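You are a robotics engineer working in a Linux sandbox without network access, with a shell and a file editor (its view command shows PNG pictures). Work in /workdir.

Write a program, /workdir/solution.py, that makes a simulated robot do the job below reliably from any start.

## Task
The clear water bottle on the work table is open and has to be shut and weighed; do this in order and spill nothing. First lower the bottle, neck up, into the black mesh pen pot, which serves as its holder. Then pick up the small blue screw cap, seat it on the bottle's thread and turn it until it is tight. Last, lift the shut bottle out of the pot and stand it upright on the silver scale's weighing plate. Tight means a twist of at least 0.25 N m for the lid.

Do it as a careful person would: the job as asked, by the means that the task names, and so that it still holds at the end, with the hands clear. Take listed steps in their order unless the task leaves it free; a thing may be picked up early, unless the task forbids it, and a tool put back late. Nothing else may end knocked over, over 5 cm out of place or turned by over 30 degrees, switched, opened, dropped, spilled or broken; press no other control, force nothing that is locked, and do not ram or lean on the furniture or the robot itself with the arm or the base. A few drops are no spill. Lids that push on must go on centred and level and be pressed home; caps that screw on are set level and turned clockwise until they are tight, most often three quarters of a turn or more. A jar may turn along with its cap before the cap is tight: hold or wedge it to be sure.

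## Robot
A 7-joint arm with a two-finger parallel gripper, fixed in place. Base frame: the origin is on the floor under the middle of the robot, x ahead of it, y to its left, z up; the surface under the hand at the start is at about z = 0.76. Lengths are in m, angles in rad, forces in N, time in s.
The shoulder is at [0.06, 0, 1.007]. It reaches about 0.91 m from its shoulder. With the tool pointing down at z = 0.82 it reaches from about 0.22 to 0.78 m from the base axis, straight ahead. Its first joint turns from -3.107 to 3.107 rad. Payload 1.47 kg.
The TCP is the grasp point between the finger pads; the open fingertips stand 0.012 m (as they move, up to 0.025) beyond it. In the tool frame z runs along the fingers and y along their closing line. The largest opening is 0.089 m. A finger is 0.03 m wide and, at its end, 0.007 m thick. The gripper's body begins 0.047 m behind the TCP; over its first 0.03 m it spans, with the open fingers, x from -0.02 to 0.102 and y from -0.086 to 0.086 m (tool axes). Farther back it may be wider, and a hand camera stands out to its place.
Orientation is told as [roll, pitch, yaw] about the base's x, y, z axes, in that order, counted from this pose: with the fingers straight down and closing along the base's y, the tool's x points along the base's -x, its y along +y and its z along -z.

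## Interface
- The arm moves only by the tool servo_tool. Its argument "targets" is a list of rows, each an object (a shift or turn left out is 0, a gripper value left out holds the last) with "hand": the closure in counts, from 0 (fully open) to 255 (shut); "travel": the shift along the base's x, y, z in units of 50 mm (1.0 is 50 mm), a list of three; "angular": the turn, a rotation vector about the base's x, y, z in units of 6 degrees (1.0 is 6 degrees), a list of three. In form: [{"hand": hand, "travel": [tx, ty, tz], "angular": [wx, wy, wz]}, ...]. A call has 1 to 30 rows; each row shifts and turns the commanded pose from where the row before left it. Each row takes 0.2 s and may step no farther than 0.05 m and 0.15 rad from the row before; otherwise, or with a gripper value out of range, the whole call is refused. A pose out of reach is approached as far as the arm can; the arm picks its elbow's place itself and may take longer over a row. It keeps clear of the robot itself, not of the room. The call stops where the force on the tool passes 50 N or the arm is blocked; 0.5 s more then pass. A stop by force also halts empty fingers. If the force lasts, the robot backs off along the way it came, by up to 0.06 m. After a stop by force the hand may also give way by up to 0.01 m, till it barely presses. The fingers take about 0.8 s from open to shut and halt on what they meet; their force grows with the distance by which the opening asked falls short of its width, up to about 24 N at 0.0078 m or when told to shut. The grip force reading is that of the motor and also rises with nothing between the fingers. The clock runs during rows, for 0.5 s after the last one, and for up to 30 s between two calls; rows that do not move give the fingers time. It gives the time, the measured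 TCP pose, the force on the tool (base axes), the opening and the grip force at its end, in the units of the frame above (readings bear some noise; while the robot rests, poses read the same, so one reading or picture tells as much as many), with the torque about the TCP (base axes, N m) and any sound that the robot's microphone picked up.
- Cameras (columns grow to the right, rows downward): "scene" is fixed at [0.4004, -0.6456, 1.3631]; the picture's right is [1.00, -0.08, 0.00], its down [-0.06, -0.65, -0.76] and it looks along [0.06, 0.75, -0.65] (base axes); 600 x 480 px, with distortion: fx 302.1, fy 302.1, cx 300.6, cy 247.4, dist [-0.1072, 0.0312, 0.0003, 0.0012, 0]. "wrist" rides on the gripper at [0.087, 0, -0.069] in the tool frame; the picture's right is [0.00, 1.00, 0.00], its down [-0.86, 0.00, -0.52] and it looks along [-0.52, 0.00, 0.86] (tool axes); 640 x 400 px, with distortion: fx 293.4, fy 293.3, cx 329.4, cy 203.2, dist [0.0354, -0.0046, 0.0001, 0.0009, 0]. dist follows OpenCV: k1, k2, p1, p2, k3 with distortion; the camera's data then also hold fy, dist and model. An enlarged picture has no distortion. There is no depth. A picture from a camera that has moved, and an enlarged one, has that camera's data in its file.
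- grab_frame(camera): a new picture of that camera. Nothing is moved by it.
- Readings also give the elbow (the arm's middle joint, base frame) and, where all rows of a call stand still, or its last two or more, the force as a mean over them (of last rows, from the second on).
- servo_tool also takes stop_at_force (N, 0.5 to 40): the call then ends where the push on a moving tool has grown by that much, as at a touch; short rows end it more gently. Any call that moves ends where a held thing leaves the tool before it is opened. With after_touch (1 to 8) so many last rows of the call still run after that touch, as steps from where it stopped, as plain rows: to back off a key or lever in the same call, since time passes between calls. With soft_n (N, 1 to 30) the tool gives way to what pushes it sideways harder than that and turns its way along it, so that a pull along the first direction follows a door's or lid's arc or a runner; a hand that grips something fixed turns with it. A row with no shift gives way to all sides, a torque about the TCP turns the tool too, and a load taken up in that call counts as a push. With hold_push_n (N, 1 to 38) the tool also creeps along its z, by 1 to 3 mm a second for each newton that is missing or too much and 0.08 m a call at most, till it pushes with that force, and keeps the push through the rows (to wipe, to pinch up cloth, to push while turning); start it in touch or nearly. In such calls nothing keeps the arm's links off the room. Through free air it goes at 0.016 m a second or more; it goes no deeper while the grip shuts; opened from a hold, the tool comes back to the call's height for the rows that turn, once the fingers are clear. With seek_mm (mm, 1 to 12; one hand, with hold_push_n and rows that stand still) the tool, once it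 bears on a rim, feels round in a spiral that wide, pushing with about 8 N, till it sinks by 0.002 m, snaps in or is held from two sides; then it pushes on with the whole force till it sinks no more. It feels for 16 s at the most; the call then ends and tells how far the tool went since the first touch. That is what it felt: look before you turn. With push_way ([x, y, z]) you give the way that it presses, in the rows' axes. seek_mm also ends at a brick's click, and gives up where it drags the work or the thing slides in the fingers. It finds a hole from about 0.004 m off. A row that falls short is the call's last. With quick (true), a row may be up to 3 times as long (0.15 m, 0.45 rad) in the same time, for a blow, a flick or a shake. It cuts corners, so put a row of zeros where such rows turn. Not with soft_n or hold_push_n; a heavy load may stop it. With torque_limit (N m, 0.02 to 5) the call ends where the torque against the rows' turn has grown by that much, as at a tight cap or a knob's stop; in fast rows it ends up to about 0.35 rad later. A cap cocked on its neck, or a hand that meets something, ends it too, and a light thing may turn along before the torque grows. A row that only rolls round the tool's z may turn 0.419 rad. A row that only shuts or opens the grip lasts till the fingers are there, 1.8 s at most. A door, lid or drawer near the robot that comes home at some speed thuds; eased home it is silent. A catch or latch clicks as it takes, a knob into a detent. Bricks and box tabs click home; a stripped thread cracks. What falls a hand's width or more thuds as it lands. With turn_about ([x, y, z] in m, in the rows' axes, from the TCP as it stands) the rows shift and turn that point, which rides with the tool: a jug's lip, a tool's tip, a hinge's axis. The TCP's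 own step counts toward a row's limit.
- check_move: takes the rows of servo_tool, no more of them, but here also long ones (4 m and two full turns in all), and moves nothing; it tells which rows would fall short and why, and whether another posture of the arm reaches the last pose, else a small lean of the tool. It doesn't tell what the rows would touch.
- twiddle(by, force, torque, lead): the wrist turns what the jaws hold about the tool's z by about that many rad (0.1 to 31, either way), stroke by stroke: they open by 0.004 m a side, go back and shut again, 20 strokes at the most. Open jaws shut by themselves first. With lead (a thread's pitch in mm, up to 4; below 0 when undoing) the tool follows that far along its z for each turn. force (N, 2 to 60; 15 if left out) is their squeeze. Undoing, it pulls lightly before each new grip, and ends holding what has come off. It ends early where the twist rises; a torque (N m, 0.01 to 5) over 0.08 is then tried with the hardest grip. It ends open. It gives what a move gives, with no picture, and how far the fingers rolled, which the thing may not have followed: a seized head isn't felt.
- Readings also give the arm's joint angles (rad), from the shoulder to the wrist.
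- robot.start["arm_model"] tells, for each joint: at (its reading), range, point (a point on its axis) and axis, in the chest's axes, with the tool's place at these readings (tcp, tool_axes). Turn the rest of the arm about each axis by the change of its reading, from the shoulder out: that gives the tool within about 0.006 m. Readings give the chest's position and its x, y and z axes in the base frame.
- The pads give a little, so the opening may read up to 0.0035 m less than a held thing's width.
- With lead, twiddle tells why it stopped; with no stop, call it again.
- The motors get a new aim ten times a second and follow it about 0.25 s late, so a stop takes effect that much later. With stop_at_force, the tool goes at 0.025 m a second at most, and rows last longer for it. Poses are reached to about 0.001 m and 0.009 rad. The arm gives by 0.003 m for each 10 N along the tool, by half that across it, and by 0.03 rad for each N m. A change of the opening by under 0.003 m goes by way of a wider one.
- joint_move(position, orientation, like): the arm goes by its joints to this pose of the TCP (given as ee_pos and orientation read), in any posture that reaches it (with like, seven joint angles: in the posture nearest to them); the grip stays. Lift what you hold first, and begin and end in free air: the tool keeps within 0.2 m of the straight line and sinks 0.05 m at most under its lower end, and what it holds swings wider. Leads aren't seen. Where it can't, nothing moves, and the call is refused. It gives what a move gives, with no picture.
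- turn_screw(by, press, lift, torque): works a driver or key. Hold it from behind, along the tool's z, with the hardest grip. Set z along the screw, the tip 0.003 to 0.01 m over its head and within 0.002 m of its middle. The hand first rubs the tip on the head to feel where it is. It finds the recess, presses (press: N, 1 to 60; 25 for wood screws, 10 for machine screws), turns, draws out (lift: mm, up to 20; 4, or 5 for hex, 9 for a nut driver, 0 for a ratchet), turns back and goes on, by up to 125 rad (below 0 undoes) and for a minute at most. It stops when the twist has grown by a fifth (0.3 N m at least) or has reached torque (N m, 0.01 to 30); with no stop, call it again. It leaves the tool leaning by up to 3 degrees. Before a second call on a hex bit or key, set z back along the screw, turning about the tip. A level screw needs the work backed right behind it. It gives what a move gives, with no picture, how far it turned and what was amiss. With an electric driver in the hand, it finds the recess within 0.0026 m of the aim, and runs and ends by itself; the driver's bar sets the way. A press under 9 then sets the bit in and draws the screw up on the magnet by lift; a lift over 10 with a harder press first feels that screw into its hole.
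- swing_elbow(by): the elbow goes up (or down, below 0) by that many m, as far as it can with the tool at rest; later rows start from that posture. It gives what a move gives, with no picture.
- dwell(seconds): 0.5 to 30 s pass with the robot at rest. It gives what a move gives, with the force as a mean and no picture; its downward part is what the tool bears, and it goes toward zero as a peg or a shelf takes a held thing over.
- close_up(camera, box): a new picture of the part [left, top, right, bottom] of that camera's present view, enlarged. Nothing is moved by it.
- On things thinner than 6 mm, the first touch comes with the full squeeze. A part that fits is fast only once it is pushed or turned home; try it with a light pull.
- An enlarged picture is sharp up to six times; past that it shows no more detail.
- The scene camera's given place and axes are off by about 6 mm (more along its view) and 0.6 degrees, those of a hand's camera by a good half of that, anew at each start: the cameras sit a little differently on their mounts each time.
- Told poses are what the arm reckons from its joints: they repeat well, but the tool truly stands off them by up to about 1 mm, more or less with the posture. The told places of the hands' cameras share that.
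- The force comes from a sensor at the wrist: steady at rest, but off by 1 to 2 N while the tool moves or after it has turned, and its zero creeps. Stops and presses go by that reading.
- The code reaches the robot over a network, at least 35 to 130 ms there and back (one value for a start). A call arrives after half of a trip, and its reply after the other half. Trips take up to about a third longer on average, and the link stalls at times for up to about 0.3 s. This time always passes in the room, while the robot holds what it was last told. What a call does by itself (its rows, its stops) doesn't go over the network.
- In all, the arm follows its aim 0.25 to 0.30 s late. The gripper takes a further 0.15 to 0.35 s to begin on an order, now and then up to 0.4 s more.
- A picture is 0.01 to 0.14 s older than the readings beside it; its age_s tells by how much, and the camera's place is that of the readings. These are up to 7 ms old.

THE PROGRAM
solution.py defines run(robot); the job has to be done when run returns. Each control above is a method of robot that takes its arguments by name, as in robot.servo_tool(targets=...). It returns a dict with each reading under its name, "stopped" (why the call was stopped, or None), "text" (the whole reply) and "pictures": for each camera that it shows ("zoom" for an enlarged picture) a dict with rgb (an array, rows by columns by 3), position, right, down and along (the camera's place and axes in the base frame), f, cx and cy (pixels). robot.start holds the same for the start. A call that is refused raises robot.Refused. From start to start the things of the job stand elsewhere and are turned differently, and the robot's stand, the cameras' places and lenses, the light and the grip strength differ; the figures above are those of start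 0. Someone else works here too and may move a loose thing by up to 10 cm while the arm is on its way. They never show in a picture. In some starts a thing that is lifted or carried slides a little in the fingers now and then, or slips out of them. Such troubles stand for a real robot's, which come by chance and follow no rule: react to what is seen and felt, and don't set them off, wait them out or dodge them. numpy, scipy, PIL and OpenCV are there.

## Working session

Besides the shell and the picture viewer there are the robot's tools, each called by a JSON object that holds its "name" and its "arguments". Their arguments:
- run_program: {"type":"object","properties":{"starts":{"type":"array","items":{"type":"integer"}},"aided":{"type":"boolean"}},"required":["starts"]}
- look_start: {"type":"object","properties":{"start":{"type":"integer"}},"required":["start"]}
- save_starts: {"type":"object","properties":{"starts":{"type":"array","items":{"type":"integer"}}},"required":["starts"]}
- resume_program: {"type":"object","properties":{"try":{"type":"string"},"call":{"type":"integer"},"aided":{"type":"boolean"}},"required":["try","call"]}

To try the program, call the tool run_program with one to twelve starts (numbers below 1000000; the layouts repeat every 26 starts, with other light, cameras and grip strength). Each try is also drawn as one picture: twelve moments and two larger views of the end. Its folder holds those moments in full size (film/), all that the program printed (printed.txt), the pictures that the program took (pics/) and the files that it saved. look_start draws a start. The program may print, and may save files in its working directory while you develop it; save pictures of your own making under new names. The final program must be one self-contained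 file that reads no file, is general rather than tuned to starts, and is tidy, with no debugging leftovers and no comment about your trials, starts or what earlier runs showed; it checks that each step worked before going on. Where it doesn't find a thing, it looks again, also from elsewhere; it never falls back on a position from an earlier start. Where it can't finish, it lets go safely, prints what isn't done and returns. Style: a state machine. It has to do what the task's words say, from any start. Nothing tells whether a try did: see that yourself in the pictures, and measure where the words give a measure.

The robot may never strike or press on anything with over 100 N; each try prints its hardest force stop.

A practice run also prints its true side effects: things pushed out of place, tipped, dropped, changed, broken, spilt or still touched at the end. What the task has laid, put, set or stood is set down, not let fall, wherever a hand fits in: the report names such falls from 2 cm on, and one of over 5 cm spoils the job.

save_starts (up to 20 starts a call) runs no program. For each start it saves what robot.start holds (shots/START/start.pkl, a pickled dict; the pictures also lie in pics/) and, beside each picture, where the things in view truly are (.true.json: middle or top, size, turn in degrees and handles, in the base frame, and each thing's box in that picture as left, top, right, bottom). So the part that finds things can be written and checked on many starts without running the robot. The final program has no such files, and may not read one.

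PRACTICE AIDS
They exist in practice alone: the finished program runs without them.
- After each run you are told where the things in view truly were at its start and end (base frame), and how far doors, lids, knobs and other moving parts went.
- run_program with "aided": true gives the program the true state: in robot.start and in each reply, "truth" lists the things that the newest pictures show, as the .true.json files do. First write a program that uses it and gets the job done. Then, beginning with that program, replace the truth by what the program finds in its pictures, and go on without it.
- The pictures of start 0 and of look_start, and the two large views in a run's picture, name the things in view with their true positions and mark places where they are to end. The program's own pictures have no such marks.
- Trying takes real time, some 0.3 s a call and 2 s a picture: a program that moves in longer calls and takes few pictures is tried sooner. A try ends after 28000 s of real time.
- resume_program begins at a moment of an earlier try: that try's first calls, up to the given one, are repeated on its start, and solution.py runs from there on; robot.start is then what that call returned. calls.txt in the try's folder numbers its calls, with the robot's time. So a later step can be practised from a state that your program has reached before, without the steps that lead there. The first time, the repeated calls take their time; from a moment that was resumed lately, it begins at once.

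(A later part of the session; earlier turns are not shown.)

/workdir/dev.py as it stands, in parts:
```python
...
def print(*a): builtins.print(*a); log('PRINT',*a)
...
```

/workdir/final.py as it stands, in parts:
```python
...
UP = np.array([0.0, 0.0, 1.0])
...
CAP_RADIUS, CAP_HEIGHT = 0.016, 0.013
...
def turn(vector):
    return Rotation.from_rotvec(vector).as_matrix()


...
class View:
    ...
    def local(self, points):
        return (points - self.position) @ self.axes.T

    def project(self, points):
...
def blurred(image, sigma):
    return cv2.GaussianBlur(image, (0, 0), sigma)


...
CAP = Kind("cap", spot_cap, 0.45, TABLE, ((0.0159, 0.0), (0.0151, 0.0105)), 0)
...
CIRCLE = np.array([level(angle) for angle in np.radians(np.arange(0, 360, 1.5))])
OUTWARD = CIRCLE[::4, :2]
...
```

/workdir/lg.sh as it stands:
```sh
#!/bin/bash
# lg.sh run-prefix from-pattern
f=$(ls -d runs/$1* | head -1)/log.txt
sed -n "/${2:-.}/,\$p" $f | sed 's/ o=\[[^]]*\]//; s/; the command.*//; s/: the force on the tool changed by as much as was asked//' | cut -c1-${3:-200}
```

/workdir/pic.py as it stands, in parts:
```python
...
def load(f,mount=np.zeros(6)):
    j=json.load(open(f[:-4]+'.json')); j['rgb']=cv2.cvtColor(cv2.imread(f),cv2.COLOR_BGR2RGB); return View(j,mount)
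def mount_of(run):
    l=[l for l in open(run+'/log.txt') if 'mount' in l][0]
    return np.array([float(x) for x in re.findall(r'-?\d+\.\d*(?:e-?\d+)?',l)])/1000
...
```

```bash
cd /workdir; cat runs/034_start110/printed.txt | head -20; ./lg.sh 034_start110 'STATE seat_cap' 200 | head -70; cat dev.py
```

```text
seat_cap: the bottle is not where it was
take_cap: the cap is not where it was
take_cap: the cap is not where it was
take_cap: the cap is not where it was
take_cap: the cap is not where it was
take_cap: the cap is not where it was
take_cap: the cap is not where it was
take_cap: the cap is not where it was
take_cap: the cap is not where it was
take_cap: the cap is not where it was
Not done: the cap is not on its thread; the cap is not run down; the cap is not tight; the bottle is not on the scale.
STATE seat_cap
  60 servo n14  t=72 p=[0.0433 0.5171 1.0236] F=[-0.4 -1.3 -2. ] T=[ 0.15 -0.08  0.  ] w=0.0311 g=25.3
    spot bottle 1.73@[-0.002  0.529] 0.62@[0.108 0.515]
    trace bottle guess [-0.0024  0.5292  0.764 ] -> [-0.0006  0.5294  0.7638] share 1.00 1.00
    trace cap guess [0.043  0.5173 0.9967] -> [0.0439 0.5175 0.9963] share 1.00 0.80
    held cap seen [-0.4992  0.5473 27.3324] believed [ 0.3305  0.1553 26.9011]
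  65 servo n26  t=78 p=[-0.0002  0.5289  1.0003] F=[-0.7 -1.3 -2.1] T=[ 0.16 -0.07  0.  ] w=0.0311 g=25.3
  66 servo n2 {'stop_at_force': 3.0} t=80 p=[-0.      0.5292  0.9975] F=[-0.1  0.1  0.1] T=[ 0.09 -0.04  0.  ] w=0.0311 g=24.9 stopped in row 2
  67 servo n3  t=81 p=[-0.0003  0.5295  0.9974] F=[ 0.3 -2.  11.6] T=[-0.22 -0.06  0.02] w=0.0311 g=24.9
  68 servo n2  t=82 p=[-0.0006  0.5303  0.9975] F=[ 0.5 -2.3 14.2] T=[-0.22 -0.06  0.02] w=0.0311 g=24.4
  69 servo n30  t=88 p=[-0.0001  0.5304  0.9959] F=[ 1.   0.1 14.1] T=[-0.43 -0.16  0.02] w=0.0311 g=24.5
  70 servo n5  t=90 p=[-0.0004  0.5292  1.0027] F=[ 0.6  2.  -1.9] T=[-0.22  0.11  0.  ] w=0.0311 g=25.1
  71 dwell n0  t=91 p=[-0.0004  0.5292  1.003 ] F=[ 0.4  2.  -1.8] T=[-0.22  0.09  0.  ] w=0.0311 g=24.5
  72 servo n4  t=92 p=[-0.0004  0.5288  1.0342] F=[ 0.5  1.9 -2.1] T=[-0.21  0.09  0.  ] w=0.0311 g=24.7
  73 servo n24  t=98 p=[0.0434 0.5174 1.0249] F=[-0.5 -0.2 -4.3] T=[ 0.03 -0.04 -0.02] w=0.0311 g=25.0
    spot bottle 0.80@[0.087 0.503] 0.64@[0.059 0.491]
    trace bottle guess [0.0874 0.5034 0.764 ] -> [0.0852 0.5024 0.764 ] share 0.00 0.20
    trace bottle guess [0.0594 0.4914 0.764 ] -> [0.0543 0.4918 0.764 ] share 0.00 0.03
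    trace bottle guess [0.1094 0.5154 0.764 ] -> [0.1083 0.5159 0.764 ] share 0.00 0.03
  78 servo n2  t=99 p=[0.0586 0.5136 1.0545] F=[-0.3  0.1 -5. ] T=[ 0.03 -0.01 -0.01] w=0.0311 g=25.1
    spot bottle 0.72@[0.135 0.487] 0.70@[0.031 0.511]
    trace bottle guess [0.1354 0.4874 0.764 ] -> [0.1268 0.4871 0.764 ] share 0.00 0.21
    trace bottle guess [0.0314 0.5114 0.764 ] -> [0.032  0.5121 0.764 ] share 0.00 0.18
    trace bottle guess [0.1514 0.5134 0.764 ] -> [0.1486 0.5156 0.764 ] share 0.00 0.21
PRINT seat_cap: the bottle is not where it was
STATE recover
  83 servo n14  t=103 p=[0.1014 0.3256 1.0381] F=[ 0.2  1.5 -2.5] T=[-0.07  0.05  0.  ] w=0.0311 g=24.8
  84 servo n26 {'stop_at_force': 3.0} t=105 p=[0.1011 0.3264 0.9963] F=[ 0.  -0.1 -2. ] T=[0.   0.02 0.  ] w=0.0311 g=25.0 stopped in row 7
  85 servo n22 {'stop_at_force': 3.0} t=106 p=[0.1017 0.3261 0.9964] F=[-0.3 -0.2 -2.6] T=[ 0.07 -0.03 -0.01] w=0.0311 g=25.3 stopped in row 2
  86 servo n3  t=108 p=[0.1009 0.3256 1.0368] F=[-0.3 -0.1 -4.6] T=[ 0.01 -0.04  0.  ] w=0.0311 g=25.1
  87 servo n6  t=109 p=[0.0021 0.338  1.0367] F=[ 0.2  0.  -4.3] T=[0.02 0.01 0.  ] w=0.0311 g=24.9
  88 servo n26 {'stop_at_force': 3.0} t=112 p=[0.0022 0.3386 0.9961] F=[ 0.   0.1 -2.7] T=[-0.03  0.    0.  ] w=0.0311 g=24.9 stopped in row 7
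  89 servo n22 {'stop_at_force': 3.0} t=113 p=[0.0022 0.3387 0.9961] F=[-0.1 -0.2 -2.4] T=[ 0.04 -0.05  0.  ] w=0.0311 g=24.9 stopped in row 2
  90 servo n3  t=114 p=[0.0019 0.338  1.037 ] F=[-0.1 -0.2 -4.4] T=[ 0.04 -0.03  0.  ] w=0.0311 g=25.4
  91 servo n11  t=117 p=[0.2005 0.3133 1.0369] F=[-0.4  0.  -4.4] T=[0.03 0.02 0.  ] w=0.0311 g=25.1
  92 servo n26 {'stop_at_force': 3.0} t=120 p=[0.2001 0.3136 0.996 ] F=[ 0.  -0.4 -2.4] T=[0.04 0.02 0.02] w=0.0311 g=24.9 stopped in row 7
  93 servo n22 {'stop_at_force': 3.0} t=120 p=[0.2001 0.3136 0.996 ] F=[-0.2 -0.1 -2.6] T=[-0.02  0.01 -0.01] w=0.0311 g=25.0 stopped in row 2
  94 servo n1  t=122 p=[0.2    0.3136 0.996 ] F=[-0.1  0.1 -0.1] T=[-0.01 -0.02  0.  ] w=0.0542 g=0.1
  95 servo n4  t=123 p=[0.2001 0.3128 1.0359] F=[ 0.  -0.2 -0.2] T=[ 0.03  0.   -0.01] w=0.0542 g=0.1
  96 servo n2  t=125 p=[0.2003 0.3128 1.036 ] F=[ 0.1  0.  -0.2] T=[-0.01  0.01 -0.01] w=0.0886 g=0.1
  97 servo n3  t=126 p=[0.2004 0.3129 1.0799] F=[-0.1 -0.1 -0.3] T=[ 0.01 -0.02 -0.01] w=0.0886 g=0.1
STATE survey
  98 joint n0  t=127 p=[0.1975 0.3539 1.2805] F=[0.3 0.3 0.4] T=[-0.03  0.04  0.03] w=0.0886 g=0.1
    spot cap 1.51@[0.194 0.278] 0.10@[-0.35   0.786]
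  100 servo n5  t=129 p=[0.0679 0.3802 1.2808] F=[ 0.1 -0.3  0.1] T=[0.06 0.   0.01] w=0.0886 g=0.0
    spot cap 0.81@[0.246 0.272] 0.24@[-0.438  0.13 ]
STATE take_cap
  102 servo n10  t=132 p=[0.1945 0.2777 1.03  ] F=[0.  0.3 0.4] T=[-0.04  0.   -0.02] w=0.0886 g=0.1
    spot cap 0.81@[0.16  0.212] 0.80@[0.116 0.224]
    trace cap guess [0.16  0.212 0.76 ] -> [0.1571 0.2106 0.76  ] share 0.00 0.13
    trace cap guess [0.116 0.224 0.76 ] -> [0.1177 0.227  0.76  ] share 0.00 0.15
    trace cap guess [0.134 0.26  0.76 ] -> [0.1326 0.2584 0.76  ] share 0.00 0.22
  107 servo n7  t=134 p=[0.1943 0.2779 1.0295] F=[-0.2  0.4  0.4] T=[-0.06 -0.02 -0.02] w=0.0886 g=0.1
    spot cap 0.81@[0.052 0.322] 0.80@[0.05  0.288]
    trace cap guess [0.052 0.322 0.76 ] -> [0.056  0.3238 0.76  ] share 0.00 0.15
    trace cap guess [0.05  0.288 0.76 ] -> [0.0521 0.2851 0.76  ] share 0.00 0.13
  111 servo n13  t=138 p=[0.1942 0.2781 1.03  ] F=[-0.1 -0.4 -0.5] T=[ 0.05 -0.03 -0.01] w=0.0886 g=0.1
    spot cap 0.86@[0.268 0.224] 0.70@[0.216 0.224]
    trace cap guess [0.268 0.224 0.76 ] -> [0.2664 0.2261 0.76  ] share 0.00 0.22
    trace cap guess [0.216 0.224 0.76 ] -> [0.2177 0.2227 0.76  ] share 0.00 0.15
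    trace cap guess [0.218 0.256 0.76 ] -> [0.2192 0.2532 0.76  ] share 0.00 0.17
PRINT take_cap: the cap is not where it was
STATE recover
  116 servo n3  t=139 p=[0.1939 0.2778 1.0801] F=[ 0.  -0.4 -0.6] T=[ 0.04 -0.02 -0.01] w=0.0886 g=0.0
STATE survey
  117 joint n0  t=141 p=[0.1974 0.3542 1.2804] F=[0.2 0.3 0.4] T=[-0.04  0.04  0.02] w=0.0886 g=0.1
    spot cap 1.50@[0.194 0.278] 0.10@[-0.352  0.786]
  119 servo n5  t=143 p=[0.0676 0.3804 1.2801] F=[ 0.  -0.2  0.1] T=[ 0.05 -0.01  0.01] w=0.0886 g=0.1
    spot cap 0.79@[0.246 0.272] 0.25@[-0.436  0.13 ]
STATE take_cap


# ======== dev wrapper
import builtins, pickle, time
np.set_printoptions(precision=4,suppress=True,linewidth=200)
_L=open('log.txt','w',buffering=1)
_S=[0]
def log(*a): builtins.print(*a,file=_L)
def print(*a): builtins.print(*a); log('PRINT',*a)
class Proxy:
    def __init__(s,r): s.r=r; s.start=r.start; s.Refused=r.Refused; s.n=0; s.truth={}; s.see(r.start)
    def see(s,r):
        ch=[]
        for t in r.get('truth') or []:
            if t['name'] in ('water bottle','pen pot','lid','kitchen scale pan'):
                v=(t.get('centre',t.get('top')),t.get('yaw'),t.get('tilt'))
                if s.truth.get(t['name'])!=v: ch.append(f"{t['name'][-6:]} {v[0]} y{v[1]} t{v[2]}")
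                s.truth[t['name']]=v
        if ch: log('      TRUE',' ; '.join(ch))
    def __getattr__(s,name):
        def f(**kw):
            s.n+=1; r=getattr(s.r,name)(**kw)
            if 'clock' in r:
                o={k:v for k,v in kw.items() if k in('stop_at_force','torque_limit')}
                ex=[l[:100] for l in r['text'].split('\n') if l.startswith(('stopped','out of','sound','the micro','heard')) or 'thud' in l or 'click' in l]
                log(f"  {s.n} {name[:5]} n{len(kw.get('targets',[]))} {o or ''} t={r['clock']:.0f} p={np.array(r['ee_pos'])} o={np.round(r['orientation'],3)} F={np.array(r['contact_force'])} T={np.array(r['torque'])} w={r['opening']} g={r['gripper_force']}",*ex)
            s.see(r); return r
        return f
def _wrap(cls,name,fmt):
    old=getattr(cls,name) if cls else globals()[name]
    def f(*a,**k):
        r=old(*a,**k); fmt(a,r); return r
    if cls: setattr(cls,name,f)
    else: globals()[name]=f
_wrap(None,'trace',lambda a,r: log(f'    trace {a[1].name} guess {a[2]} -> {r[0]} share {r[1]:.2f} {_S[0]:.2f}'))
_wrap(Eyes,'calibrate',lambda a,r: log('    mount',a[0].mount*1000))
_wrap(Eyes,'spot',lambda a,r: log(f'    spot {a[2].name}',*[f'{s:.2f}@{np.round(p[:2],3)}' for s,p in r[:2]]))
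_wrap(Job,'see_held_cap',lambda a,r: log('    held cap seen',r*1000,'believed',a[0].held_foot*1000))
for _n in 'survey calibrate take_bottle into_pot take_cap move_cap turn_cap_over seat_cap run_down tighten take_shut_bottle onto_scale check recover'.split():
    def _mk(n,old):
        def f(self): log('STATE',n); return old(self)
        return f
    setattr(Job,_n,_mk(_n,getattr(Job,_n)))
def run(robot):
    Job(Proxy(robot)).run()
```

```bash
cd /workdir; ./lg.sh 034_start110 'STATE take_cap' 200 | head -32; echo; echo ------; cat runs/034_start99/printed.txt | head -5;  ./lg.sh 034_start99 'STATE take_cap' 200 | head -110
```

```text
STATE take_cap
  45 servo n8  t=56 p=[0.1025 0.3332 1.0294] F=[0.2 0.1 0.3] T=[-0.01  0.03  0.  ] w=0.0889 g=0.0
    spot cap 1.64@[0.1   0.328] 0.03@[0.192 0.32 ]
    trace cap guess [0.1   0.328 0.76 ] -> [0.1001 0.3265 0.7596] share 1.00 0.88
  48 servo n2  t=57 p=[0.1002 0.3269 1.0301] F=[0.1 0.3 0.2] T=[-0.04  0.02  0.01] w=0.0539 g=0.1
  49 servo n7  t=59 p=[0.0996 0.3257 0.8368] F=[0.3 0.7 0.6] T=[-0.08  0.05  0.  ] w=0.0539 g=0.1
    spot cap 1.73@[0.1   0.326] 0.05@[-0.078  0.24 ]
    trace cap guess [0.1001 0.3265 0.76  ] -> [0.1007 0.3261 0.7591] share 1.00 0.97
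  52 servo n2  t=60 p=[0.0999 0.3255 0.8062] F=[0.4 0.  0.2] T=[-0.01  0.07  0.  ] w=0.0539 g=0.0
  53 servo n3 {'stop_at_force': 4.0} t=62 p=[0.1003 0.3259 0.7869] F=[ 0.  -0.3 -0.1] T=[0.05 0.   0.  ] w=0.0539 g=0.0
  54 dwell n0  t=63 p=[0.1004 0.3258 0.7869] F=[-0.1 -0.2 -0.1] T=[ 0.03 -0.01  0.  ] w=0.0539 g=0.1
  55 servo n1  t=64 p=[0.1004 0.3258 0.7869] F=[ 0.  -0.1  0. ] T=[0.01 0.   0.  ] w=0.0311 g=24.8
    trace cap guess [0.1007 0.3261 0.76  ] -> [0.1008 0.3259 0.7591] share 1.00 0.80
    held cap seen [ 0.1645  0.2013 27.7694] believed [ 0.3305  0.1553 26.9011]
  58 servo n4  t=66 p=[0.1003 0.3258 0.8174] F=[-0.1 -0.1 -0.2] T=[ 0.02 -0.01  0.  ] w=0.0311 g=24.8
  59 servo n12  t=69 p=[0.1008 0.3252 1.0499] F=[-0.1  0.  -0.3] T=[ 0.01 -0.01  0.  ] w=0.0311 g=24.6
STATE seat_cap
  60 servo n14  t=72 p=[0.0433 0.5171 1.0236] F=[-0.4 -1.3 -2. ] T=[ 0.15 -0.08  0.  ] w=0.0311 g=25.3
    spot bottle 1.73@[-0.002  0.529] 0.62@[0.108 0.515]
    trace bottle guess [-0.0024  0.5292  0.764 ] -> [-0.0006  0.5294  0.7638] share 1.00 1.00
    trace cap guess [0.043  0.5173 0.9967] -> [0.0439 0.5175 0.9963] share 1.00 0.80
    held cap seen [-0.4992  0.5473 27.3324] believed [ 0.3305  0.1553 26.9011]
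  65 servo n26  t=78 p=[-0.0002  0.5289  1.0003] F=[-0.7 -1.3 -2.1] T=[ 0.16 -0.07  0.  ] w=0.0311 g=25.3
  66 servo n2 {'stop_at_force': 3.0} t=80 p=[-0.      0.5292  0.9975] F=[-0.1  0.1  0.1] T=[ 0.09 -0.04  0.  ] w=0.0311 g=24.9 stopped in row 2
  67 servo n3  t=81 p=[-0.0003  0.5295  0.9974] F=[ 0.3 -2.  11.6] T=[-0.22 -0.06  0.02] w=0.0311 g=24.9
  68 servo n2  t=82 p=[-0.0006  0.5303  0.9975] F=[ 0.5 -2.3 14.2] T=[-0.22 -0.06  0.02] w=0.0311 g=24.4
  69 servo n30  t=88 p=[-0.0001  0.5304  0.9959] F=[ 1.   0.1 14.1] T=[-0.43 -0.16  0.02] w=0.0311 g=24.5
  70 servo n5  t=90 p=[-0.0004  0.5292  1.0027] F=[ 0.6  2.  -1.9] T=[-0.22  0.11  0.  ] w=0.0311 g=25.1
  71 dwell n0  t=91 p=[-0.0004  0.5292  1.003 ] F=[ 0.4  2.  -1.8] T=[-0.22  0.09  0.  ] w=0.0311 g=24.5
  72 servo n4  t=92 p=[-0.0004  0.5288  1.0342] F=[ 0.5  1.9 -2.1] T=[-0.21  0.09  0.  ] w=0.0311 g=24.7
  73 servo n24  t=98 p=[0.0434 0.5174 1.0249] F=[-0.5 -0.2 -4.3] T=[ 0.03 -0.04 -0.02] w=0.0311 g=25.0
    spot bottle 0.80@[0.087 0.503] 0.64@[0.059 0.491]

------
seat_cap: stopped in row 10: the held thing left the tool; the commanded pose is now the measured one
seat_cap: the bottle is not where it was
take_cap: the cap is not where it was
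take_cap: the cap is not where it was
take_cap: the cap is not where it was
STATE take_cap
  45 servo n9  t=59 p=[0.0957 0.3394 1.0293] F=[-0.2  0.   0.3] T=[ 0.   -0.03  0.  ] w=0.0888 g=0.2
    spot cap 1.65@[0.098 0.342] 0.00@[-0.104  0.208]
    trace cap guess [0.098 0.342 0.76 ] -> [0.0986 0.3414 0.7598] share 1.00 0.90
  48 servo n2  t=60 p=[0.0986 0.3409 1.0293] F=[-0.1 -0.2 -0.1] T=[ 0.03 -0.02 -0.01] w=0.054 g=0.1
  49 servo n7  t=62 p=[0.099  0.341  0.8366] F=[ 0.2 -0.4  0.4] T=[0.07 0.02 0.01] w=0.054 g=0.2
    spot cap 1.75@[0.099 0.341] 0.04@[-0.083  0.241]
    trace cap guess [0.0986 0.3414 0.76  ] -> [0.0989 0.342  0.7606] share 1.00 1.00
  52 servo n2  t=63 p=[0.0989 0.3414 0.8067] F=[ 0.  -0.1  0.3] T=[ 0.   -0.01  0.  ] w=0.054 g=0.1
  53 servo n3 {'stop_at_force': 4.0} t=65 p=[0.0989 0.3418 0.7865] F=[ 0.   0.1 -0.1] T=[-0.01  0.    0.  ] w=0.054 g=0.2
  54 dwell n0  t=66 p=[0.0989 0.342  0.7868] F=[0.1 0.2 0. ] T=[-0.02  0.02  0.  ] w=0.054 g=0.1
  55 servo n1  t=67 p=[0.0989 0.342  0.7868] F=[0.  0.1 0.1] T=[-0.02  0.    0.  ] w=0.0312 g=28.1
    trace cap guess [0.0989 0.342  0.76  ] -> [0.098  0.3429 0.7615] share 1.00 0.80
    held cap seen [ 0.774  -1.039  25.3153] believed [-0.0395 -0.0294 26.8   ]
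  58 servo n4  t=69 p=[0.0987 0.3411 0.8168] F=[-0.1 -0.2  0. ] T=[ 0.02  0.   -0.01] w=0.0312 g=28.3
  59 servo n12  t=72 p=[0.0993 0.341  1.0498] F=[-0.2  0.3 -0.4] T=[-0.03 -0.02 -0.01] w=0.0312 g=28.0
STATE seat_cap
  60 servo n13  t=75 p=[0.1608 0.5085 1.0302] F=[-1.2 -2.  -2.8] T=[ 0.28 -0.22  0.  ] w=0.0 g=22.5 heard: thud stopped in row 10: the held thing left the tool
PRINT seat_cap: stopped in row 10: the held thing left the tool
STATE recover
  61 servo n1  t=76 p=[0.1606 0.5088 1.032 ] F=[-1.6 -1.5 -1.7] T=[ 0.2  -0.27  0.01] w=0.054 g=0.2
  62 servo n4  t=78 p=[0.1605 0.5087 1.0717] F=[-1.6 -1.6 -1.5] T=[ 0.21 -0.27  0.  ] w=0.054 g=0.1
  63 servo n2  t=79 p=[0.1604 0.5087 1.0721] F=[-1.6 -1.6 -1.5] T=[ 0.2  -0.27  0.01] w=0.0888 g=0.0
  64 servo n2  t=80 p=[0.1603 0.5084 1.0821] F=[-1.4 -1.7 -1.6] T=[ 0.24 -0.24 -0.01] w=0.0888 g=0.1
STATE survey
  65 joint n0  t=82 p=[0.1981 0.3536 1.2799] F=[-0.2  0.1 -0.8] T=[ 0.08 -0.05 -0.02] w=0.0888 g=0.0
    spot cap 1.33@[0.122 0.39 ] 0.11@[0.132 0.686]
  67 servo n5  t=84 p=[0.0678 0.3803 1.2797] F=[-1.2 -0.4 -1.8] T=[ 0.21 -0.16 -0.09] w=0.0888 g=0.1
    spot cap 1.10@[0.122 0.39 ] 0.29@[-0.424  0.126]
STATE take_cap
  69 servo n9  t=87 p=[0.1217 0.3898 1.0292] F=[-0.1  0.2  0.3] T=[-0.04 -0.02  0.01] w=0.0888 g=0.1
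    spot cap 1.27@[0.122 0.392] 0.00@[-0.04   0.222]
    trace cap guess [0.122 0.392 0.76 ] -> [0.1217 0.3896 0.7595] share 1.00 0.70
    trace cap guess [0.122 0.392 0.76 ] -> [0.1221 0.392  0.7606] share 1.00 1.00
STATE turn_cap_over
  72 servo n5  t=89 p=[0.1218 0.3922 1.0298] F=[-0.9 -1.  -0.7] T=[ 0.14 -0.15  0.  ] w=0.054 g=0.1
  73 servo n7  t=91 p=[0.1219 0.3925 0.8347] F=[-1.2 -0.9 -0.8] T=[ 0.1  -0.19  0.  ] w=0.054 g=0.1
    spot cap 1.27@[0.124 0.39 ] 0.05@[-0.052  0.192]
    trace cap guess [0.1241 0.39   0.76  ] -> [0.1225 0.3911 0.7612] share 1.00 0.78
    trace cap guess [0.1241 0.39   0.76  ] -> [0.1218 0.3927 0.7616] share 1.00 0.85
  76 servo n2  t=92 p=[0.1233 0.3902 0.8142] F=[-0.6 -1.1 -0.8] T=[ 0.15 -0.1   0.  ] w=0.054 g=0.0
  77 servo n5  t=94 p=[0.1193 0.4004 0.814 ] F=[-0.4 -0.8  0.4] T=[ 0.1  -0.05  0.04] w=0.054 g=0.2
  78 servo n3 {'stop_at_force': 4.0} t=96 p=[0.1194 0.4003 0.7893] F=[0.  0.2 0.1] T=[-0.02 -0.01  0.  ] w=0.054 g=0.1
  79 servo n1  t=97 p=[0.1193 0.4003 0.7896] F=[0.  0.2 0.3] T=[-0.04  0.   -0.02] w=0.0309 g=28.1
  80 servo n3  t=98 p=[0.1191 0.4004 0.8133] F=[ 0.1 -0.2 -0.2] T=[0.01 0.   0.  ] w=0.0309 g=27.5
  81 servo n14  t=102 p=[0.1298 0.3724 0.8014] F=[-2.3 -0.3 -3.6] T=[ 0.45 -0.06 -0.27] w=0.0309 g=28.2
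  82 servo n4 {'stop_at_force': 3.0} t=103 p=[0.13   0.3725 0.7893] F=[ 0.4 -1.   1.3] T=[0. 0. 0.] w=0.0309 g=28.0 stopped in row 3
  83 servo n1  t=104 p=[0.1291 0.3732 0.7893] F=[ 0.3 -0.2 -0.1] T=[0.02 0.02 0.02] w=0.0441 g=0.1
  84 servo n2  t=105 p=[0.1275 0.3789 0.8042] F=[ 0.1 -0.2 -0.1] T=[0.04 0.02 0.  ] w=0.0441 g=0.1
  85 servo n14  t=109 p=[0.1178 0.4036 0.8074] F=[2.3 0.7 3.2] T=[ 0.07  0.39 -0.16] w=0.0441 g=0.0
  86 servo n2 {'stop_at_force': 4.0} t=110 p=[0.1172 0.4034 0.7933] F=[-0.1 -0.1 -0.2] T=[ 0.01 -0.02  0.  ] w=0.0441 g=0.1
  87 servo n1  t=112 p=[0.1173 0.4037 0.7935] F=[-0.1 -0.4  0.2] T=[ 0.05 -0.02  0.01] w=0.0315 g=27.5
  88 servo n2  t=113 p=[0.1172 0.4038 0.8079] F=[ 0.1 -0.2 -0.2] T=[ 0.03  0.   -0.01] w=0.0315 g=28.2
  89 servo n14  t=116 p=[0.1273 0.3787 0.8041] F=[-2.6 -0.6 -3.7] T=[ 0.5  -0.08 -0.32] w=0.0315 g=27.7
  90 servo n4 {'stop_at_force': 3.0} t=118 p=[0.127  0.3778 0.7898] F=[ 0.4 -0.6  0.9] T=[ 0.01 -0.02 -0.01] w=0.0315 g=28.2 stopped in row 3
  91 servo n1  t=120 p=[0.1274 0.3791 0.7898] F=[ 0.1 -0.2  0.2] T=[0.   0.   0.01] w=0.0435 g=0.0
  92 servo n3  t=121 p=[0.1266 0.3783 0.8391] F=[-0.3 -0.1 -0.2] T=[ 0.04 -0.01 -0.02] w=0.0537 g=0.1
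  93 servo n10  t=124 p=[0.1276 0.3784 0.8395] F=[1.7 0.3 2.5] T=[-0.05  0.27 -0.01] w=0.0537 g=0.1
  94 servo n10  t=126 p=[0.1276 0.3779 1.03  ] F=[1.7 0.2 2.5] T=[-0.05  0.26 -0.01] w=0.0888 g=0.0
STATE take_cap
  95 servo n6  t=128 p=[0.1218 0.3934 1.0301] F=[2.5 1.6 3.5] T=[-0.23  0.42 -0.01] w=0.0888 g=0.1
    spot cap 1.64@[0.12  0.397] 0.00@[-0.024  0.223]
    trace cap guess [0.1198 0.3967 0.76  ] -> [0.12   0.3948 0.7599] share 1.00 0.92
  98 servo n2  t=130 p=[0.1196 0.3954 1.0299] F=[2.6 1.3 3.2] T=[-0.19  0.42 -0.01] w=0.0537 g=0.0
  99 servo n7  t=132 p=[0.1197 0.3954 0.8365] F=[2.4 1.4 3.2] T=[-0.21  0.39  0.  ] w=0.0537 g=0.0
    spot cap 1.75@[0.12  0.395] 0.02@[0.046 0.247]
    trace cap guess [0.12   0.3948 0.76  ] -> [0.1204 0.3953 0.7606] share 1.00 1.00
  102 servo n2  t=133 p=[0.1207 0.3957 0.8071] F=[2.6 1.6 3.4] T=[-0.23  0.41 -0.01] w=0.0537 g=0.2
  103 servo n3 {'stop_at_force': 4.0} t=135 p=[0.1203 0.3955 0.7871] F=[0.3 0.1 0. ] T=[-0.01  0.03  0.01] w=0.0537 g=0.0
  104 dwell n0  t=136 p=[0.1203 0.3955 0.7873] F=[0.2 0.1 0. ] T=[0.   0.04 0.01] w=0.0537 g=0.1
  105 servo n1  t=137 p=[0.1203 0.3956 0.7869] F=[ 0.1 -0.1 -0.1] T=[0.01 0.02 0.02] w=0.0315 g=27.6
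    trace cap guess [0.1204 0.3954 0.7596] -> [0.1195 0.3963 0.7615] share 1.00 0.80
    held cap seen [ 0.5818 -0.8677 25.3638] believed [-0.1982  0.1935 27.2997]
  108 servo n4  t=139 p=[0.1197 0.3962 0.8174] F=[ 0.3  0.2 -0.2] T=[-0.01  0.04  0.  ] w=0.0315 g=28.1
  109 servo n12  t=142 p=[0.1205 0.3956 1.0505] F=[ 0.2 -0.3 -0.4] T=[0.05 0.02 0.01] w=0.0315 g=27.8
STATE seat_cap
  110 servo n13  t=145 p=[0.1955 0.5809 1.024 ] F=[-2.1 -3.  -2.6] T=[ 0.41 -0.38  0.01] w=0.0315 g=27.8
    spot bottle 1.26@[0.153 0.605] 0.72@[0.243 0.535]
    trace bottle guess [0.1534 0.6049 0.764 ] -> [0.1561 0.6033 0.7644] share 1.00 1.00
    trace cap guess [0.1957 0.5809 0.9967] -> [0.1946 0.5812 1.0045] share 1.00 0.77
    held cap seen [ 0.871  -0.0576 19.5094] believed [-0.1982  0.1935 27.2997]
  115 servo n26  t=152 p=[0.1556 0.6027 0.995 ] F=[-1.9 -2.6 -2.7] T=[ 0.39 -0.4   0.02] w=0.0315 g=27.5
  116 servo n2 {'stop_at_force': 3.0} t=153 p=[0.1556 0.6026 0.991 ] F=[-0.3 -0.3  0.6] T=[-0.08 -0.06  0.  ] w=0.0315 g=27.7 stopped in row 2
  117 servo n3  t=154 p=[0.1557 0.6031 0.9909] F=[ 0.  -1.7 11.1] T=[-0.35  0.02 -0.01] w=0.0315 g=27.8
  118 servo n2  t=155 p=[0.1557 0.6036 0.9909] F=[-0.2 -2.4 13.6] T=[-0.35  0.   -0.01] w=0.0315 g=27.9
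  119 servo n30  t=162 p=[0.157  0.6049 0.9893] F=[ 3.9  1.9 15.1] T=[-0.95  0.37 -0.01] w=0.0312 g=28.0
  120 servo n5  t=163 p=[0.1556 0.6052 0.9956] F=[ 3.4  3.7 -0.4] T=[-0.5   0.58 -0.02] w=0.0312 g=27.9
  121 dwell n0  t=164 p=[0.1559 0.6052 0.9966] F=[ 3.4  4.  -0.4] T=[-0.54  0.57 -0.02] w=0.0312 g=27.7
  122 servo n4  t=166 p=[0.1559 0.6047 1.0275] F=[ 3.3  4.3 -0.6] T=[-0.58  0.56 -0.01] w=0.0312 g=27.7
  123 servo n24  t=171 p=[0.1953 0.5804 1.0193] F=[ 0.  -0.2 -4. ] T=[0.02 0.02 0.  ] w=0.0312 g=28.0
    spot bottle 0.68@[0.186 0.579] 0.67@[0.198 0.557]
    trace bottle guess [0.1861 0.5793 0.764 ] -> [0.186  0.5784 0.764 ] share 0.00 0.00
    trace bottle guess [0.1981 0.5573 0.764 ] -> [0.1978 0.5569 0.764 ] share 0.00 0.06
    trace bottle guess [0.2181 0.5873 0.764 ] -> [0.2209 0.5836 0.764 ] share 0.00 0.06
  128 servo n2  t=173 p=[0.2073 0.5731 1.0489] F=[ 0.1 -0.1 -3.9] T=[0.02 0.03 0.  ] w=0.0312 g=27.1
    spot bottle 0.74@[0.18  0.595] 0.63@[0.228 0.573]
    trace bottle guess [0.1801 0.5953 0.764 ] -> [0.1796 0.592  0.764 ] share 0.00 0.37
    trace bottle guess [0.2281 0.5733 0.764 ] -> [0.2293 0.5736 0.764 ] share 0.00 0.00
    trace bottle guess [0.2901 0.5433 0.764 ] -> [0.2871 0.5427 0.764 ] share 0.00 0.29
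PRINT seat_cap: the bottle is not where it was
STATE recover
  133 servo n13  t=177 p=[0.121  0.3958 1.0376] F=[ 2.5  3.1 -1.7] T=[-0.31  0.41 -0.01] w=0.0312 g=28.3
  134 servo n27 {'stop_at_force': 3.0} t=180 p=[0.1207 0.3961 0.9896] F=[-0.1 -0.2 -2.5] T=[ 0.   -0.01  0.02] w=0.0312 g=27.6 stopped in row 8
  135 servo n22 {'stop_at_force': 3.0} t=181 p=[0.1207 0.3961 0.9897] F=[-0.2 -0.3 -2.8] T=[ 0.02 -0.03 -0.01] w=0.0312 g=27.9 stopped in row 2
  136 servo n3  t=182 p=[0.1207 0.3955 1.0366] F=[-0.1 -0.2 -4.6] T=[ 0.02 -0.03 -0.02] w=0.0312 g=27.8
  137 servo n5  t=184 p=[0.0218 0.4108 1.0376] F=[ 0.2  0.3 -4.3] T=[-0.06 -0.07 -0.02] w=0.0312 g=28.2
  138 servo n27 {'stop_at_force': 3.0} t=186 p=[0.0216 0.4106 0.9896] F=[ 0.  0. -3.] T=[ 0.01 -0.03  0.  ] w=0.0312 g=28.0 stopped in row 8
  139 servo n22 {'stop_at_force': 3.0} t=187 p=[0.0217 0.4108 0.9896] F=[ 0.1 -0.4 -2. ] T=[0.01 0.   0.  ] w=0.0312 g=28.0 stopped in row 2
  140 servo n3  t=189 p=[0.0222 0.4112 1.0367] F=[ 0.  -0.2 -4.4] T=[0. 0. 0.] w=0.0312 g=28.2
  141 servo n9  t=191 p=[0.2198 0.3807 1.0372] F=[-0.4 -0.2 -4.2] T=[0.04 0.04 0.  ] w=0.0312 g=27.9
```

```bash
cd /workdir; ./lg.sh 034_start102 'STATE seat_cap' 200 | head -50; ls runs/034_start102/pics | head -60 | tr '\n' ' '
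```

```text
STATE seat_cap
  60 servo n14  t=76 p=[0.1727 0.4819 1.0327] F=[ 0.5 -0.3 -1.4] T=[0.03 0.11 0.01] w=0.0 g=22.8 heard: thud stopped in row 10: the held thing left the tool
PRINT seat_cap: stopped in row 10: the held thing left the tool
STATE recover
  61 servo n1  t=78 p=[0.1726 0.4815 1.0341] F=[ 0.2 -0.2  0.5] T=[0.03 0.06 0.  ] w=0.0536 g=0.1
  62 servo n4  t=80 p=[0.1722 0.4813 1.074 ] F=[0.  0.2 0.1] T=[-0.02  0.04  0.  ] w=0.0536 g=0.0
  63 servo n2  t=81 p=[0.1722 0.4813 1.0741] F=[-0.3  0.1  0.1] T=[-0.01 -0.01 -0.01] w=0.0883 g=0.0
  64 servo n2  t=82 p=[0.1724 0.4814 1.0818] F=[ 0.1 -0.3  0.4] T=[ 0.05  0.04 -0.01] w=0.0883 g=0.0
STATE survey
  65 joint n0  t=84 p=[0.1978 0.3541 1.2804] F=[-0.5 -0.1 -0.3] T=[ 0.05 -0.07 -0.03] w=0.0887 g=0.0
    spot cap 1.09@[0.098 0.55 ] 0.11@[0.182 0.678]
  67 servo n5  t=86 p=[0.0678 0.38   1.2796] F=[-0.2 -0.3 -0.2] T=[ 0.06 -0.03 -0.01] w=0.0883 g=0.0
    spot cap 1.03@[0.098 0.55 ] 0.24@[-0.454  0.144]
STATE take_cap
  69 servo n10  t=89 p=[0.0978 0.5501 1.0306] F=[-0.2  0.1 -0.1] T=[ 0.   -0.02 -0.01] w=0.0887 g=0.0
    spot cap 1.18@[0.098 0.546] 0.40@[0.284 0.554]
    trace cap guess [0.098 0.546 0.76 ] -> [0.0999 0.5419 0.76  ] share 0.00 0.25
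  72 servo n7  t=92 p=[0.0979 0.5498 1.03  ] F=[ 0.1 -0.2 -0.1] T=[0.01 0.   0.  ] w=0.0887 g=0.0
    spot cap 1.05@[0.098 0.546] 0.21@[0.212 0.576]
    trace cap guess [0.098 0.546 0.76 ] -> [0.0981 0.5449 0.7599] share 0.00 0.25
  75 servo n13  t=95 p=[0.0981 0.5498 1.03  ] F=[-0.1  0.3  0.8] T=[-0.04  0.01  0.  ] w=0.0883 g=0.1
    spot cap 1.19@[0.1   0.546] 0.10@[0.202 0.572]
    trace cap guess [0.1   0.546 0.76 ] -> [0.1009 0.5447 0.76  ] share 0.00 0.23
PRINT take_cap: the cap is not where it was
STATE recover
  78 servo n3  t=97 p=[0.098  0.5498 1.08  ] F=[ 0.1  0.1 -0.3] T=[ 0.    0.04 -0.01] w=0.0883 g=0.0
STATE survey
  79 joint n0  t=99 p=[0.1974 0.3538 1.2798] F=[-0.2 -0.4  0.3] T=[ 0.03 -0.02  0.01] w=0.0887 g=0.0
    spot cap 1.09@[0.098 0.55 ] 0.13@[0.182 0.678]
  81 servo n5  t=101 p=[0.068  0.3801 1.28  ] F=[-0.3  0.2  0.2] T=[-0.04 -0.04 -0.01] w=0.0883 g=0.0
    spot cap 1.03@[0.098 0.55 ] 0.25@[-0.456  0.144]
STATE take_cap
  83 servo n10  t=104 p=[0.0978 0.55   1.0303] F=[0.  0.1 0.5] T=[ 0.    0.   -0.01] w=0.0887 g=0.1
    spot cap 1.15@[0.098 0.546] 0.42@[0.284 0.556]
    trace cap guess [0.098 0.546 0.76 ] -> [0.1001 0.5416 0.76  ] share 0.00 0.23
  86 servo n7  t=106 p=[0.0987 0.5501 1.0294] F=[-0.1 -0.3  0.2] T=[ 0.03 -0.04  0.  ] w=0.0883 g=0.0
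    spot cap 1.05@[0.098 0.546] 0.20@[0.21  0.578]
    trace cap guess [0.098 0.546 0.76 ] -> [0.0979 0.5452 0.7599] share 0.00 0.27
  89 servo n13  t=110 p=[0.0984 0.5498 1.0296] F=[-0.1 -0.7  0.2] T=[ 0.09  0.02 -0.01] w=0.0883 g=0.1
    spot cap 1.21@[0.1   0.544] 0.10@[0.202 0.572]
    trace cap guess [0.1   0.544 0.76 ] -> [0.1011 0.5434 0.7601] share 0.00 0.27
PRINT take_cap: the cap is not where it was
STATE recover
  92 servo n3  t=111 p=[0.0973 0.5499 1.0794] F=[-0.2  0.  -0.1] T=[0.01 0.   0.  ] w=0.0883 g=0.1
STATE survey
  93 joint n0  t=113 p=[0.1977 0.3537 1.2797] F=[-0.1  0.1 -0.2] T=[ 0.   -0.03 -0.01] w=0.0887 g=0.1
    spot cap 1.11@[0.098 0.55 ] 0.13@[0.182 0.678]
  95 servo n5  t=115 p=[0.0681 0.3801 1.2796] F=[-0.4 -0.3  0.1] T=[ 0.03 -0.05 -0.02] w=0.0883 g=0.0
    spot cap 1.06@[0.098 0.55 ] 0.24@[-0.454  0.144]
STATE take_cap
000_scene.json 000_scene.png 000_wrist.json 000_wrist.png 002_wrist.json 002_wrist.png 005_wrist.json 005_wrist.png 008_wrist.json 008_wrist.png 009_zoom.json 009_zoom.png 011_wrist.json 011_wrist.png 012_zoom.json 012_zoom.png 015_wrist.json 015_wrist.png 016_zoom.json 016_zoom.png 019_wrist.json 019_wrist.png 020_zoom.json 020_zoom.png 022_wrist.json 022_wrist.png 023_zoom.json 023_zoom.png 025_wrist.json 025_wrist.png 026_zoom.json 026_zoom.png 029_wrist.json 029_wrist.png 030_zoom.json 030_zoom.png 041_wrist.json 041_wrist.png 042_zoom.json 042_zoom.png 051_wrist.json 051_wrist.png 052_zoom.json 052_zoom.png 053_wrist.json 053_wrist.png 055_wrist.json 055_wrist.png 056_zoom.json 056_zoom.png 060_wrist.json 060_wrist.png 061_zoom.json 061_zoom.png 067_wrist.json 067_wrist.png 068_zoom.json 068_zoom.png 079_wrist.json 079_wrist.png 
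```

View /workdir/runs/034_start102/film.png

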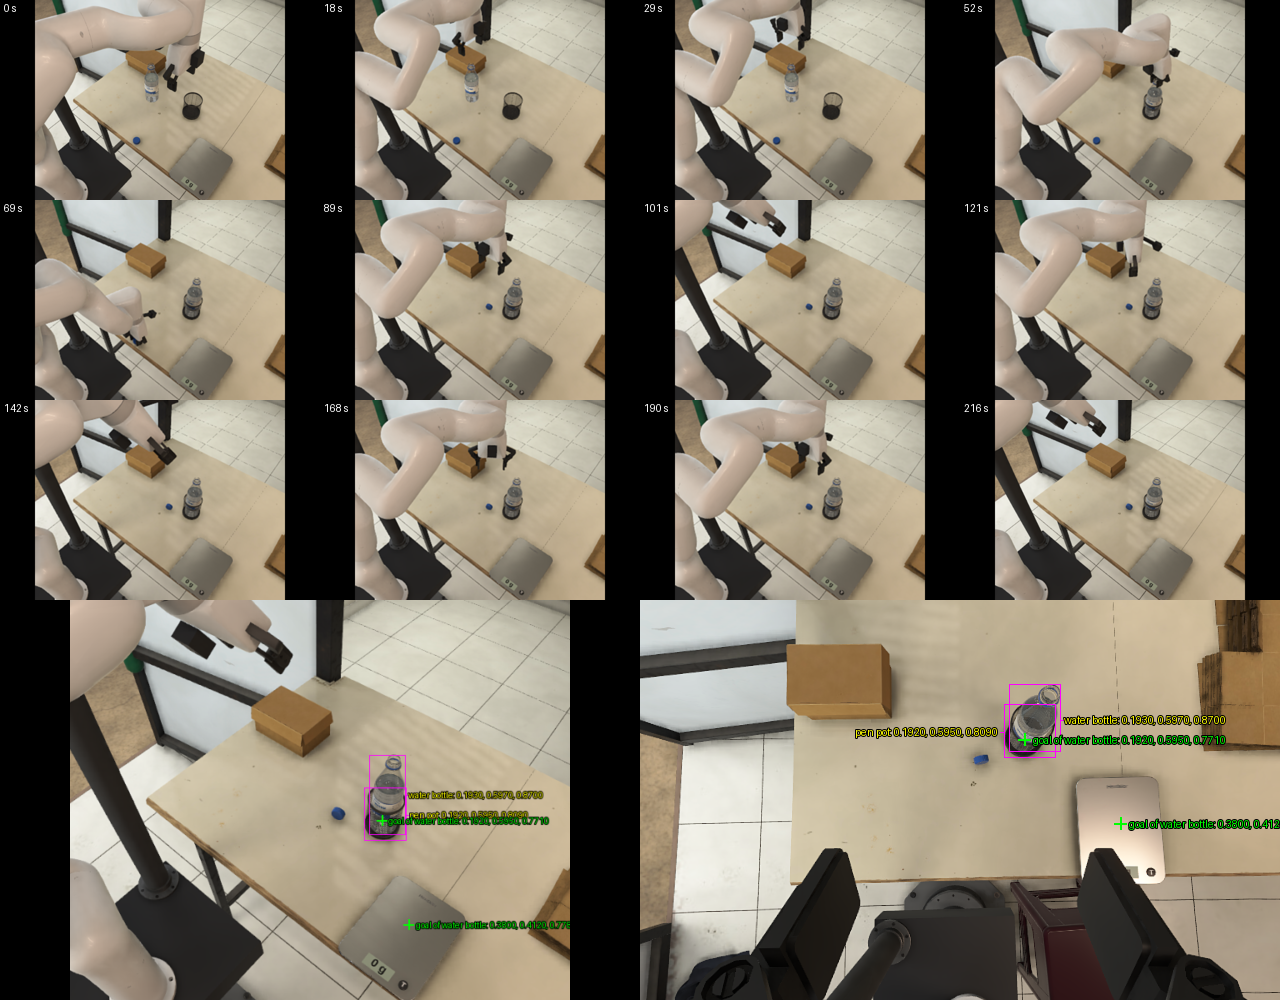

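```bash
cd /workdir; ls runs/034_start102/pics/*zoom.png | sed -n 11,18p; cat mont.py; cat pic.py; python mont.py v/a2.png 3 420 $(ls runs/034_start102/pics/*zoom.png | sed -n 12,17p); grep -n mount runs/034_start102/log.txt; sed -n 60,75p runs/034_start102/calls.txt | cut -c1-150
```

```text
runs/034_start102/pics/061_zoom.png
runs/034_start102/pics/068_zoom.png
runs/034_start102/pics/085_zoom.png
runs/034_start102/pics/088_zoom.png
runs/034_start102/pics/092_zoom.png
runs/034_start102/pics/101_zoom.png
runs/034_start102/pics/105_zoom.png
runs/034_start102/pics/108_zoom.png
import sys, cv2, numpy as np
def mont(files, out, cols=3, w=None, labels=None):
    ims=[cv2.imread(f) if isinstance(f,str) else f for f in files]
    if w: ims=[cv2.resize(i,(w,int(i.shape[0]*w/i.shape[1])),interpolation=cv2.INTER_AREA if w<i.shape[1] else cv2.INTER_CUBIC) for i in ims]
    H=max(i.shape[0] for i in ims); W=max(i.shape[1] for i in ims)
    rows=(len(ims)+cols-1)//cols
    M=np.zeros((rows*H,cols*W,3),np.uint8)
    for k,i in enumerate(ims):
        r,c=divmod(k,cols); M[r*H:r*H+i.shape[0],c*W:c*W+i.shape[1]]=i
        lab=labels[k] if labels else (files[k][-40:] if isinstance(files[k],str) else str(k))
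        cv2.putText(M,str(lab),(c*W+4,r*H+14),0,0.45,(0,255,255),1)
    cv2.imwrite(out,M)
if __name__=='__main__':
    mont(sys.argv[4:],sys.argv[1],int(sys.argv[2]),int(sys.argv[3]) or None)
import json,cv2,numpy as np,re,glob
from final import *
def load(f,mount=np.zeros(6)):
    j=json.load(open(f[:-4]+'.json')); j['rgb']=cv2.cvtColor(cv2.imread(f),cv2.COLOR_BGR2RGB); return View(j,mount)
def mount_of(run):
    l=[l for l in open(run+'/log.txt') if 'mount' in l][0]
    return np.array([float(x) for x in re.findall(r'-?\d+\.\d*(?:e-?\d+)?',l)])/1000
def draw(im,v,kind,foot,col):
    for r,h in kind.circles:
        for p in v.project(foot+CIRCLE[::3]*r+UP*h): cv2.circle(im,(int(round(p[0]*8)),int(round(p[1]*8))),6,col,-1,cv2.LINE_AA,3)
34:    mount [ 0.3772  2.9892 -0.4623  0.332  -1.198  -0.6118]
60 76.5 s servo_tool
61 78.1 s servo_tool
62 79.6 s servo_tool
63 81.3 s servo_tool
64 82.3 s servo_tool
65 84.2 s joint_move
66 84.3 s grab_frame
67 86.2 s servo_tool
68 86.3 s grab_frame
69 89.2 s servo_tool
70 89.4 s grab_frame
71 89.5 s close_up
72 91.6 s servo_tool
73 91.7 s grab_frame
74 91.8 s close_up
75 95.2 s servo_tool
```

View /workdir/v/a2.png

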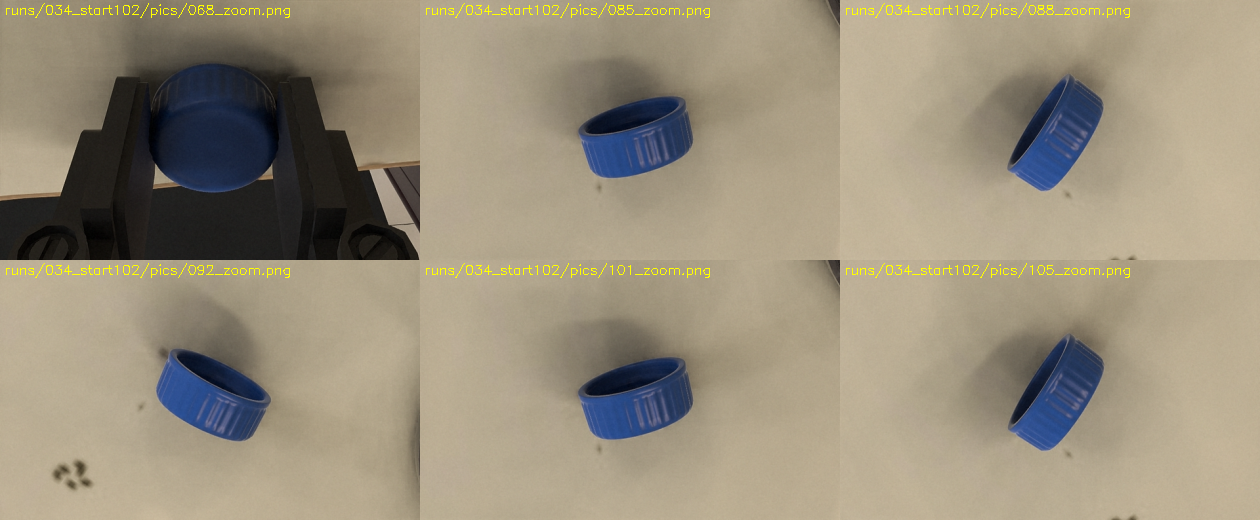

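```bash
cd /workdir; cp final.py final_v3.py; cat > t_side.py <<'E'
from pic import *
import sys,time
from mont import mont
run='runs/034_start102'; m=mount_of(run)
def model(foot,heading,circles,tilt=0,z=CAP_RADIUS):
    pts=np.concatenate([CIRCLE[::2]*r+UP*(h-0.006) for r,h in circles])
    R=turn(heading*UP)@turn([0,np.pi/2+tilt,0])
    return foot+UP*z+pts@R.T
data=[]
for f in ['085','088','092']:
    v=load(f'{run}/pics/{f}_zoom.png',m)
    b=blurred(v.blue,1.0); print(np.percentile(b,[50,90,95,99]))
    n,lab,st,_=cv2.connectedComponentsWithStats((b>0.5).astype(np.uint8))
    k=1+st[1:,4].argmax()
    px=np.argwhere(lab==k)[:,::-1]
    ext=(px@OUTWARD.T).max(0); data.append((v,ext))
    g=np.array([0.098,0.546,0.76]); sc=v.focal[0]/v.local(g)[2]
    for h in np.radians([0,90,180,270]):
        t=time.time()
        r=least_squares(lambda p:((v.project(model(np.array([p[0],p[1],.76]),p[2],CAP.circles))@OUTWARD.T).max(0)-ext)/sc,[*g[:2],h],x_scale=[.001,.001,.1])
        print(f,r.x[:2],np.degrees(r.x[2])%360,1000*np.sqrt(np.mean(r.fun**2)),time.time()-t)
def cost(p):
    c=((p[3],0),(p[4],p[5]),(p[6],p[7]))
    return np.concatenate([((v.project(model(np.array([p[0],p[1],.76]),p[2],c,p[8],p[9]))@OUTWARD.T).max(0)-ext)/(v.focal[0]/v.local(g)[2]) for v,ext in data])
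r=least_squares(cost,[.098,.546,np.radians(275),.0159,.0151,.0105,.0135,.013,0,.016],x_scale=[.001,.001,.1]+[.001]*5+[.1,.001]); print(np.round(r.x,4),1000*np.sqrt(np.mean(r.fun**2)))
E
python t_side.py
```

```text
[4.27596868e-04 2.14673657e-02 7.48518234e-01 1.21450071e+00]
085 [0.10069921 0.54651599] 357.53651406487984 5.3368193719141646 0.0037424564361572266
085 [0.09937916 0.54803337] 101.81796264398513 0.6030128877841614 0.0025870800018310547
085 [0.09937916 0.54803337] 101.81806848315136 0.6030128877199147 0.0062062740325927734
085 [0.09979496 0.54599628] 281.85912075208756 0.5817654177248012 0.0025091171264648438
[1.31313850e-05 1.76226214e-02 6.56707731e-01 1.18218253e+00]
088 [0.10129512 0.54645543] 1.390510338334703 5.275670957505189 0.006246089935302734
088 [0.09981219 0.54772522] 101.29182014974461 0.6681698653982079 0.002573251724243164
088 [0.09981218 0.54772521] 101.29195082638837 0.6681698653965024 0.00915980339050293
088 [0.1001912 0.5457058] 281.2753589808523 0.6137308873476481 0.0025382041931152344
[-7.68717473e-05  2.13675277e-02  7.76058951e-01  1.22663897e+00]
092 [0.09924886 0.5460023 ] 282.03092094981287 0.5642367948069189 0.0050737857818603516
092 [0.09880093 0.54802979] 102.03691621494083 0.5949874777731233 0.002487659454345703
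092 [0.09880093 0.54802979] 102.03705373185323 0.5949874776368992 0.004791736602783203
092 [0.09924886 0.5460023 ] 282.0307395236101 0.564236794658726 0.0024764537811279297
[0.0996 0.5457 4.915  0.0151 0.0152 0.0097 0.0145 0.0112 0.0613 0.0129] 0.1537434457682185
```

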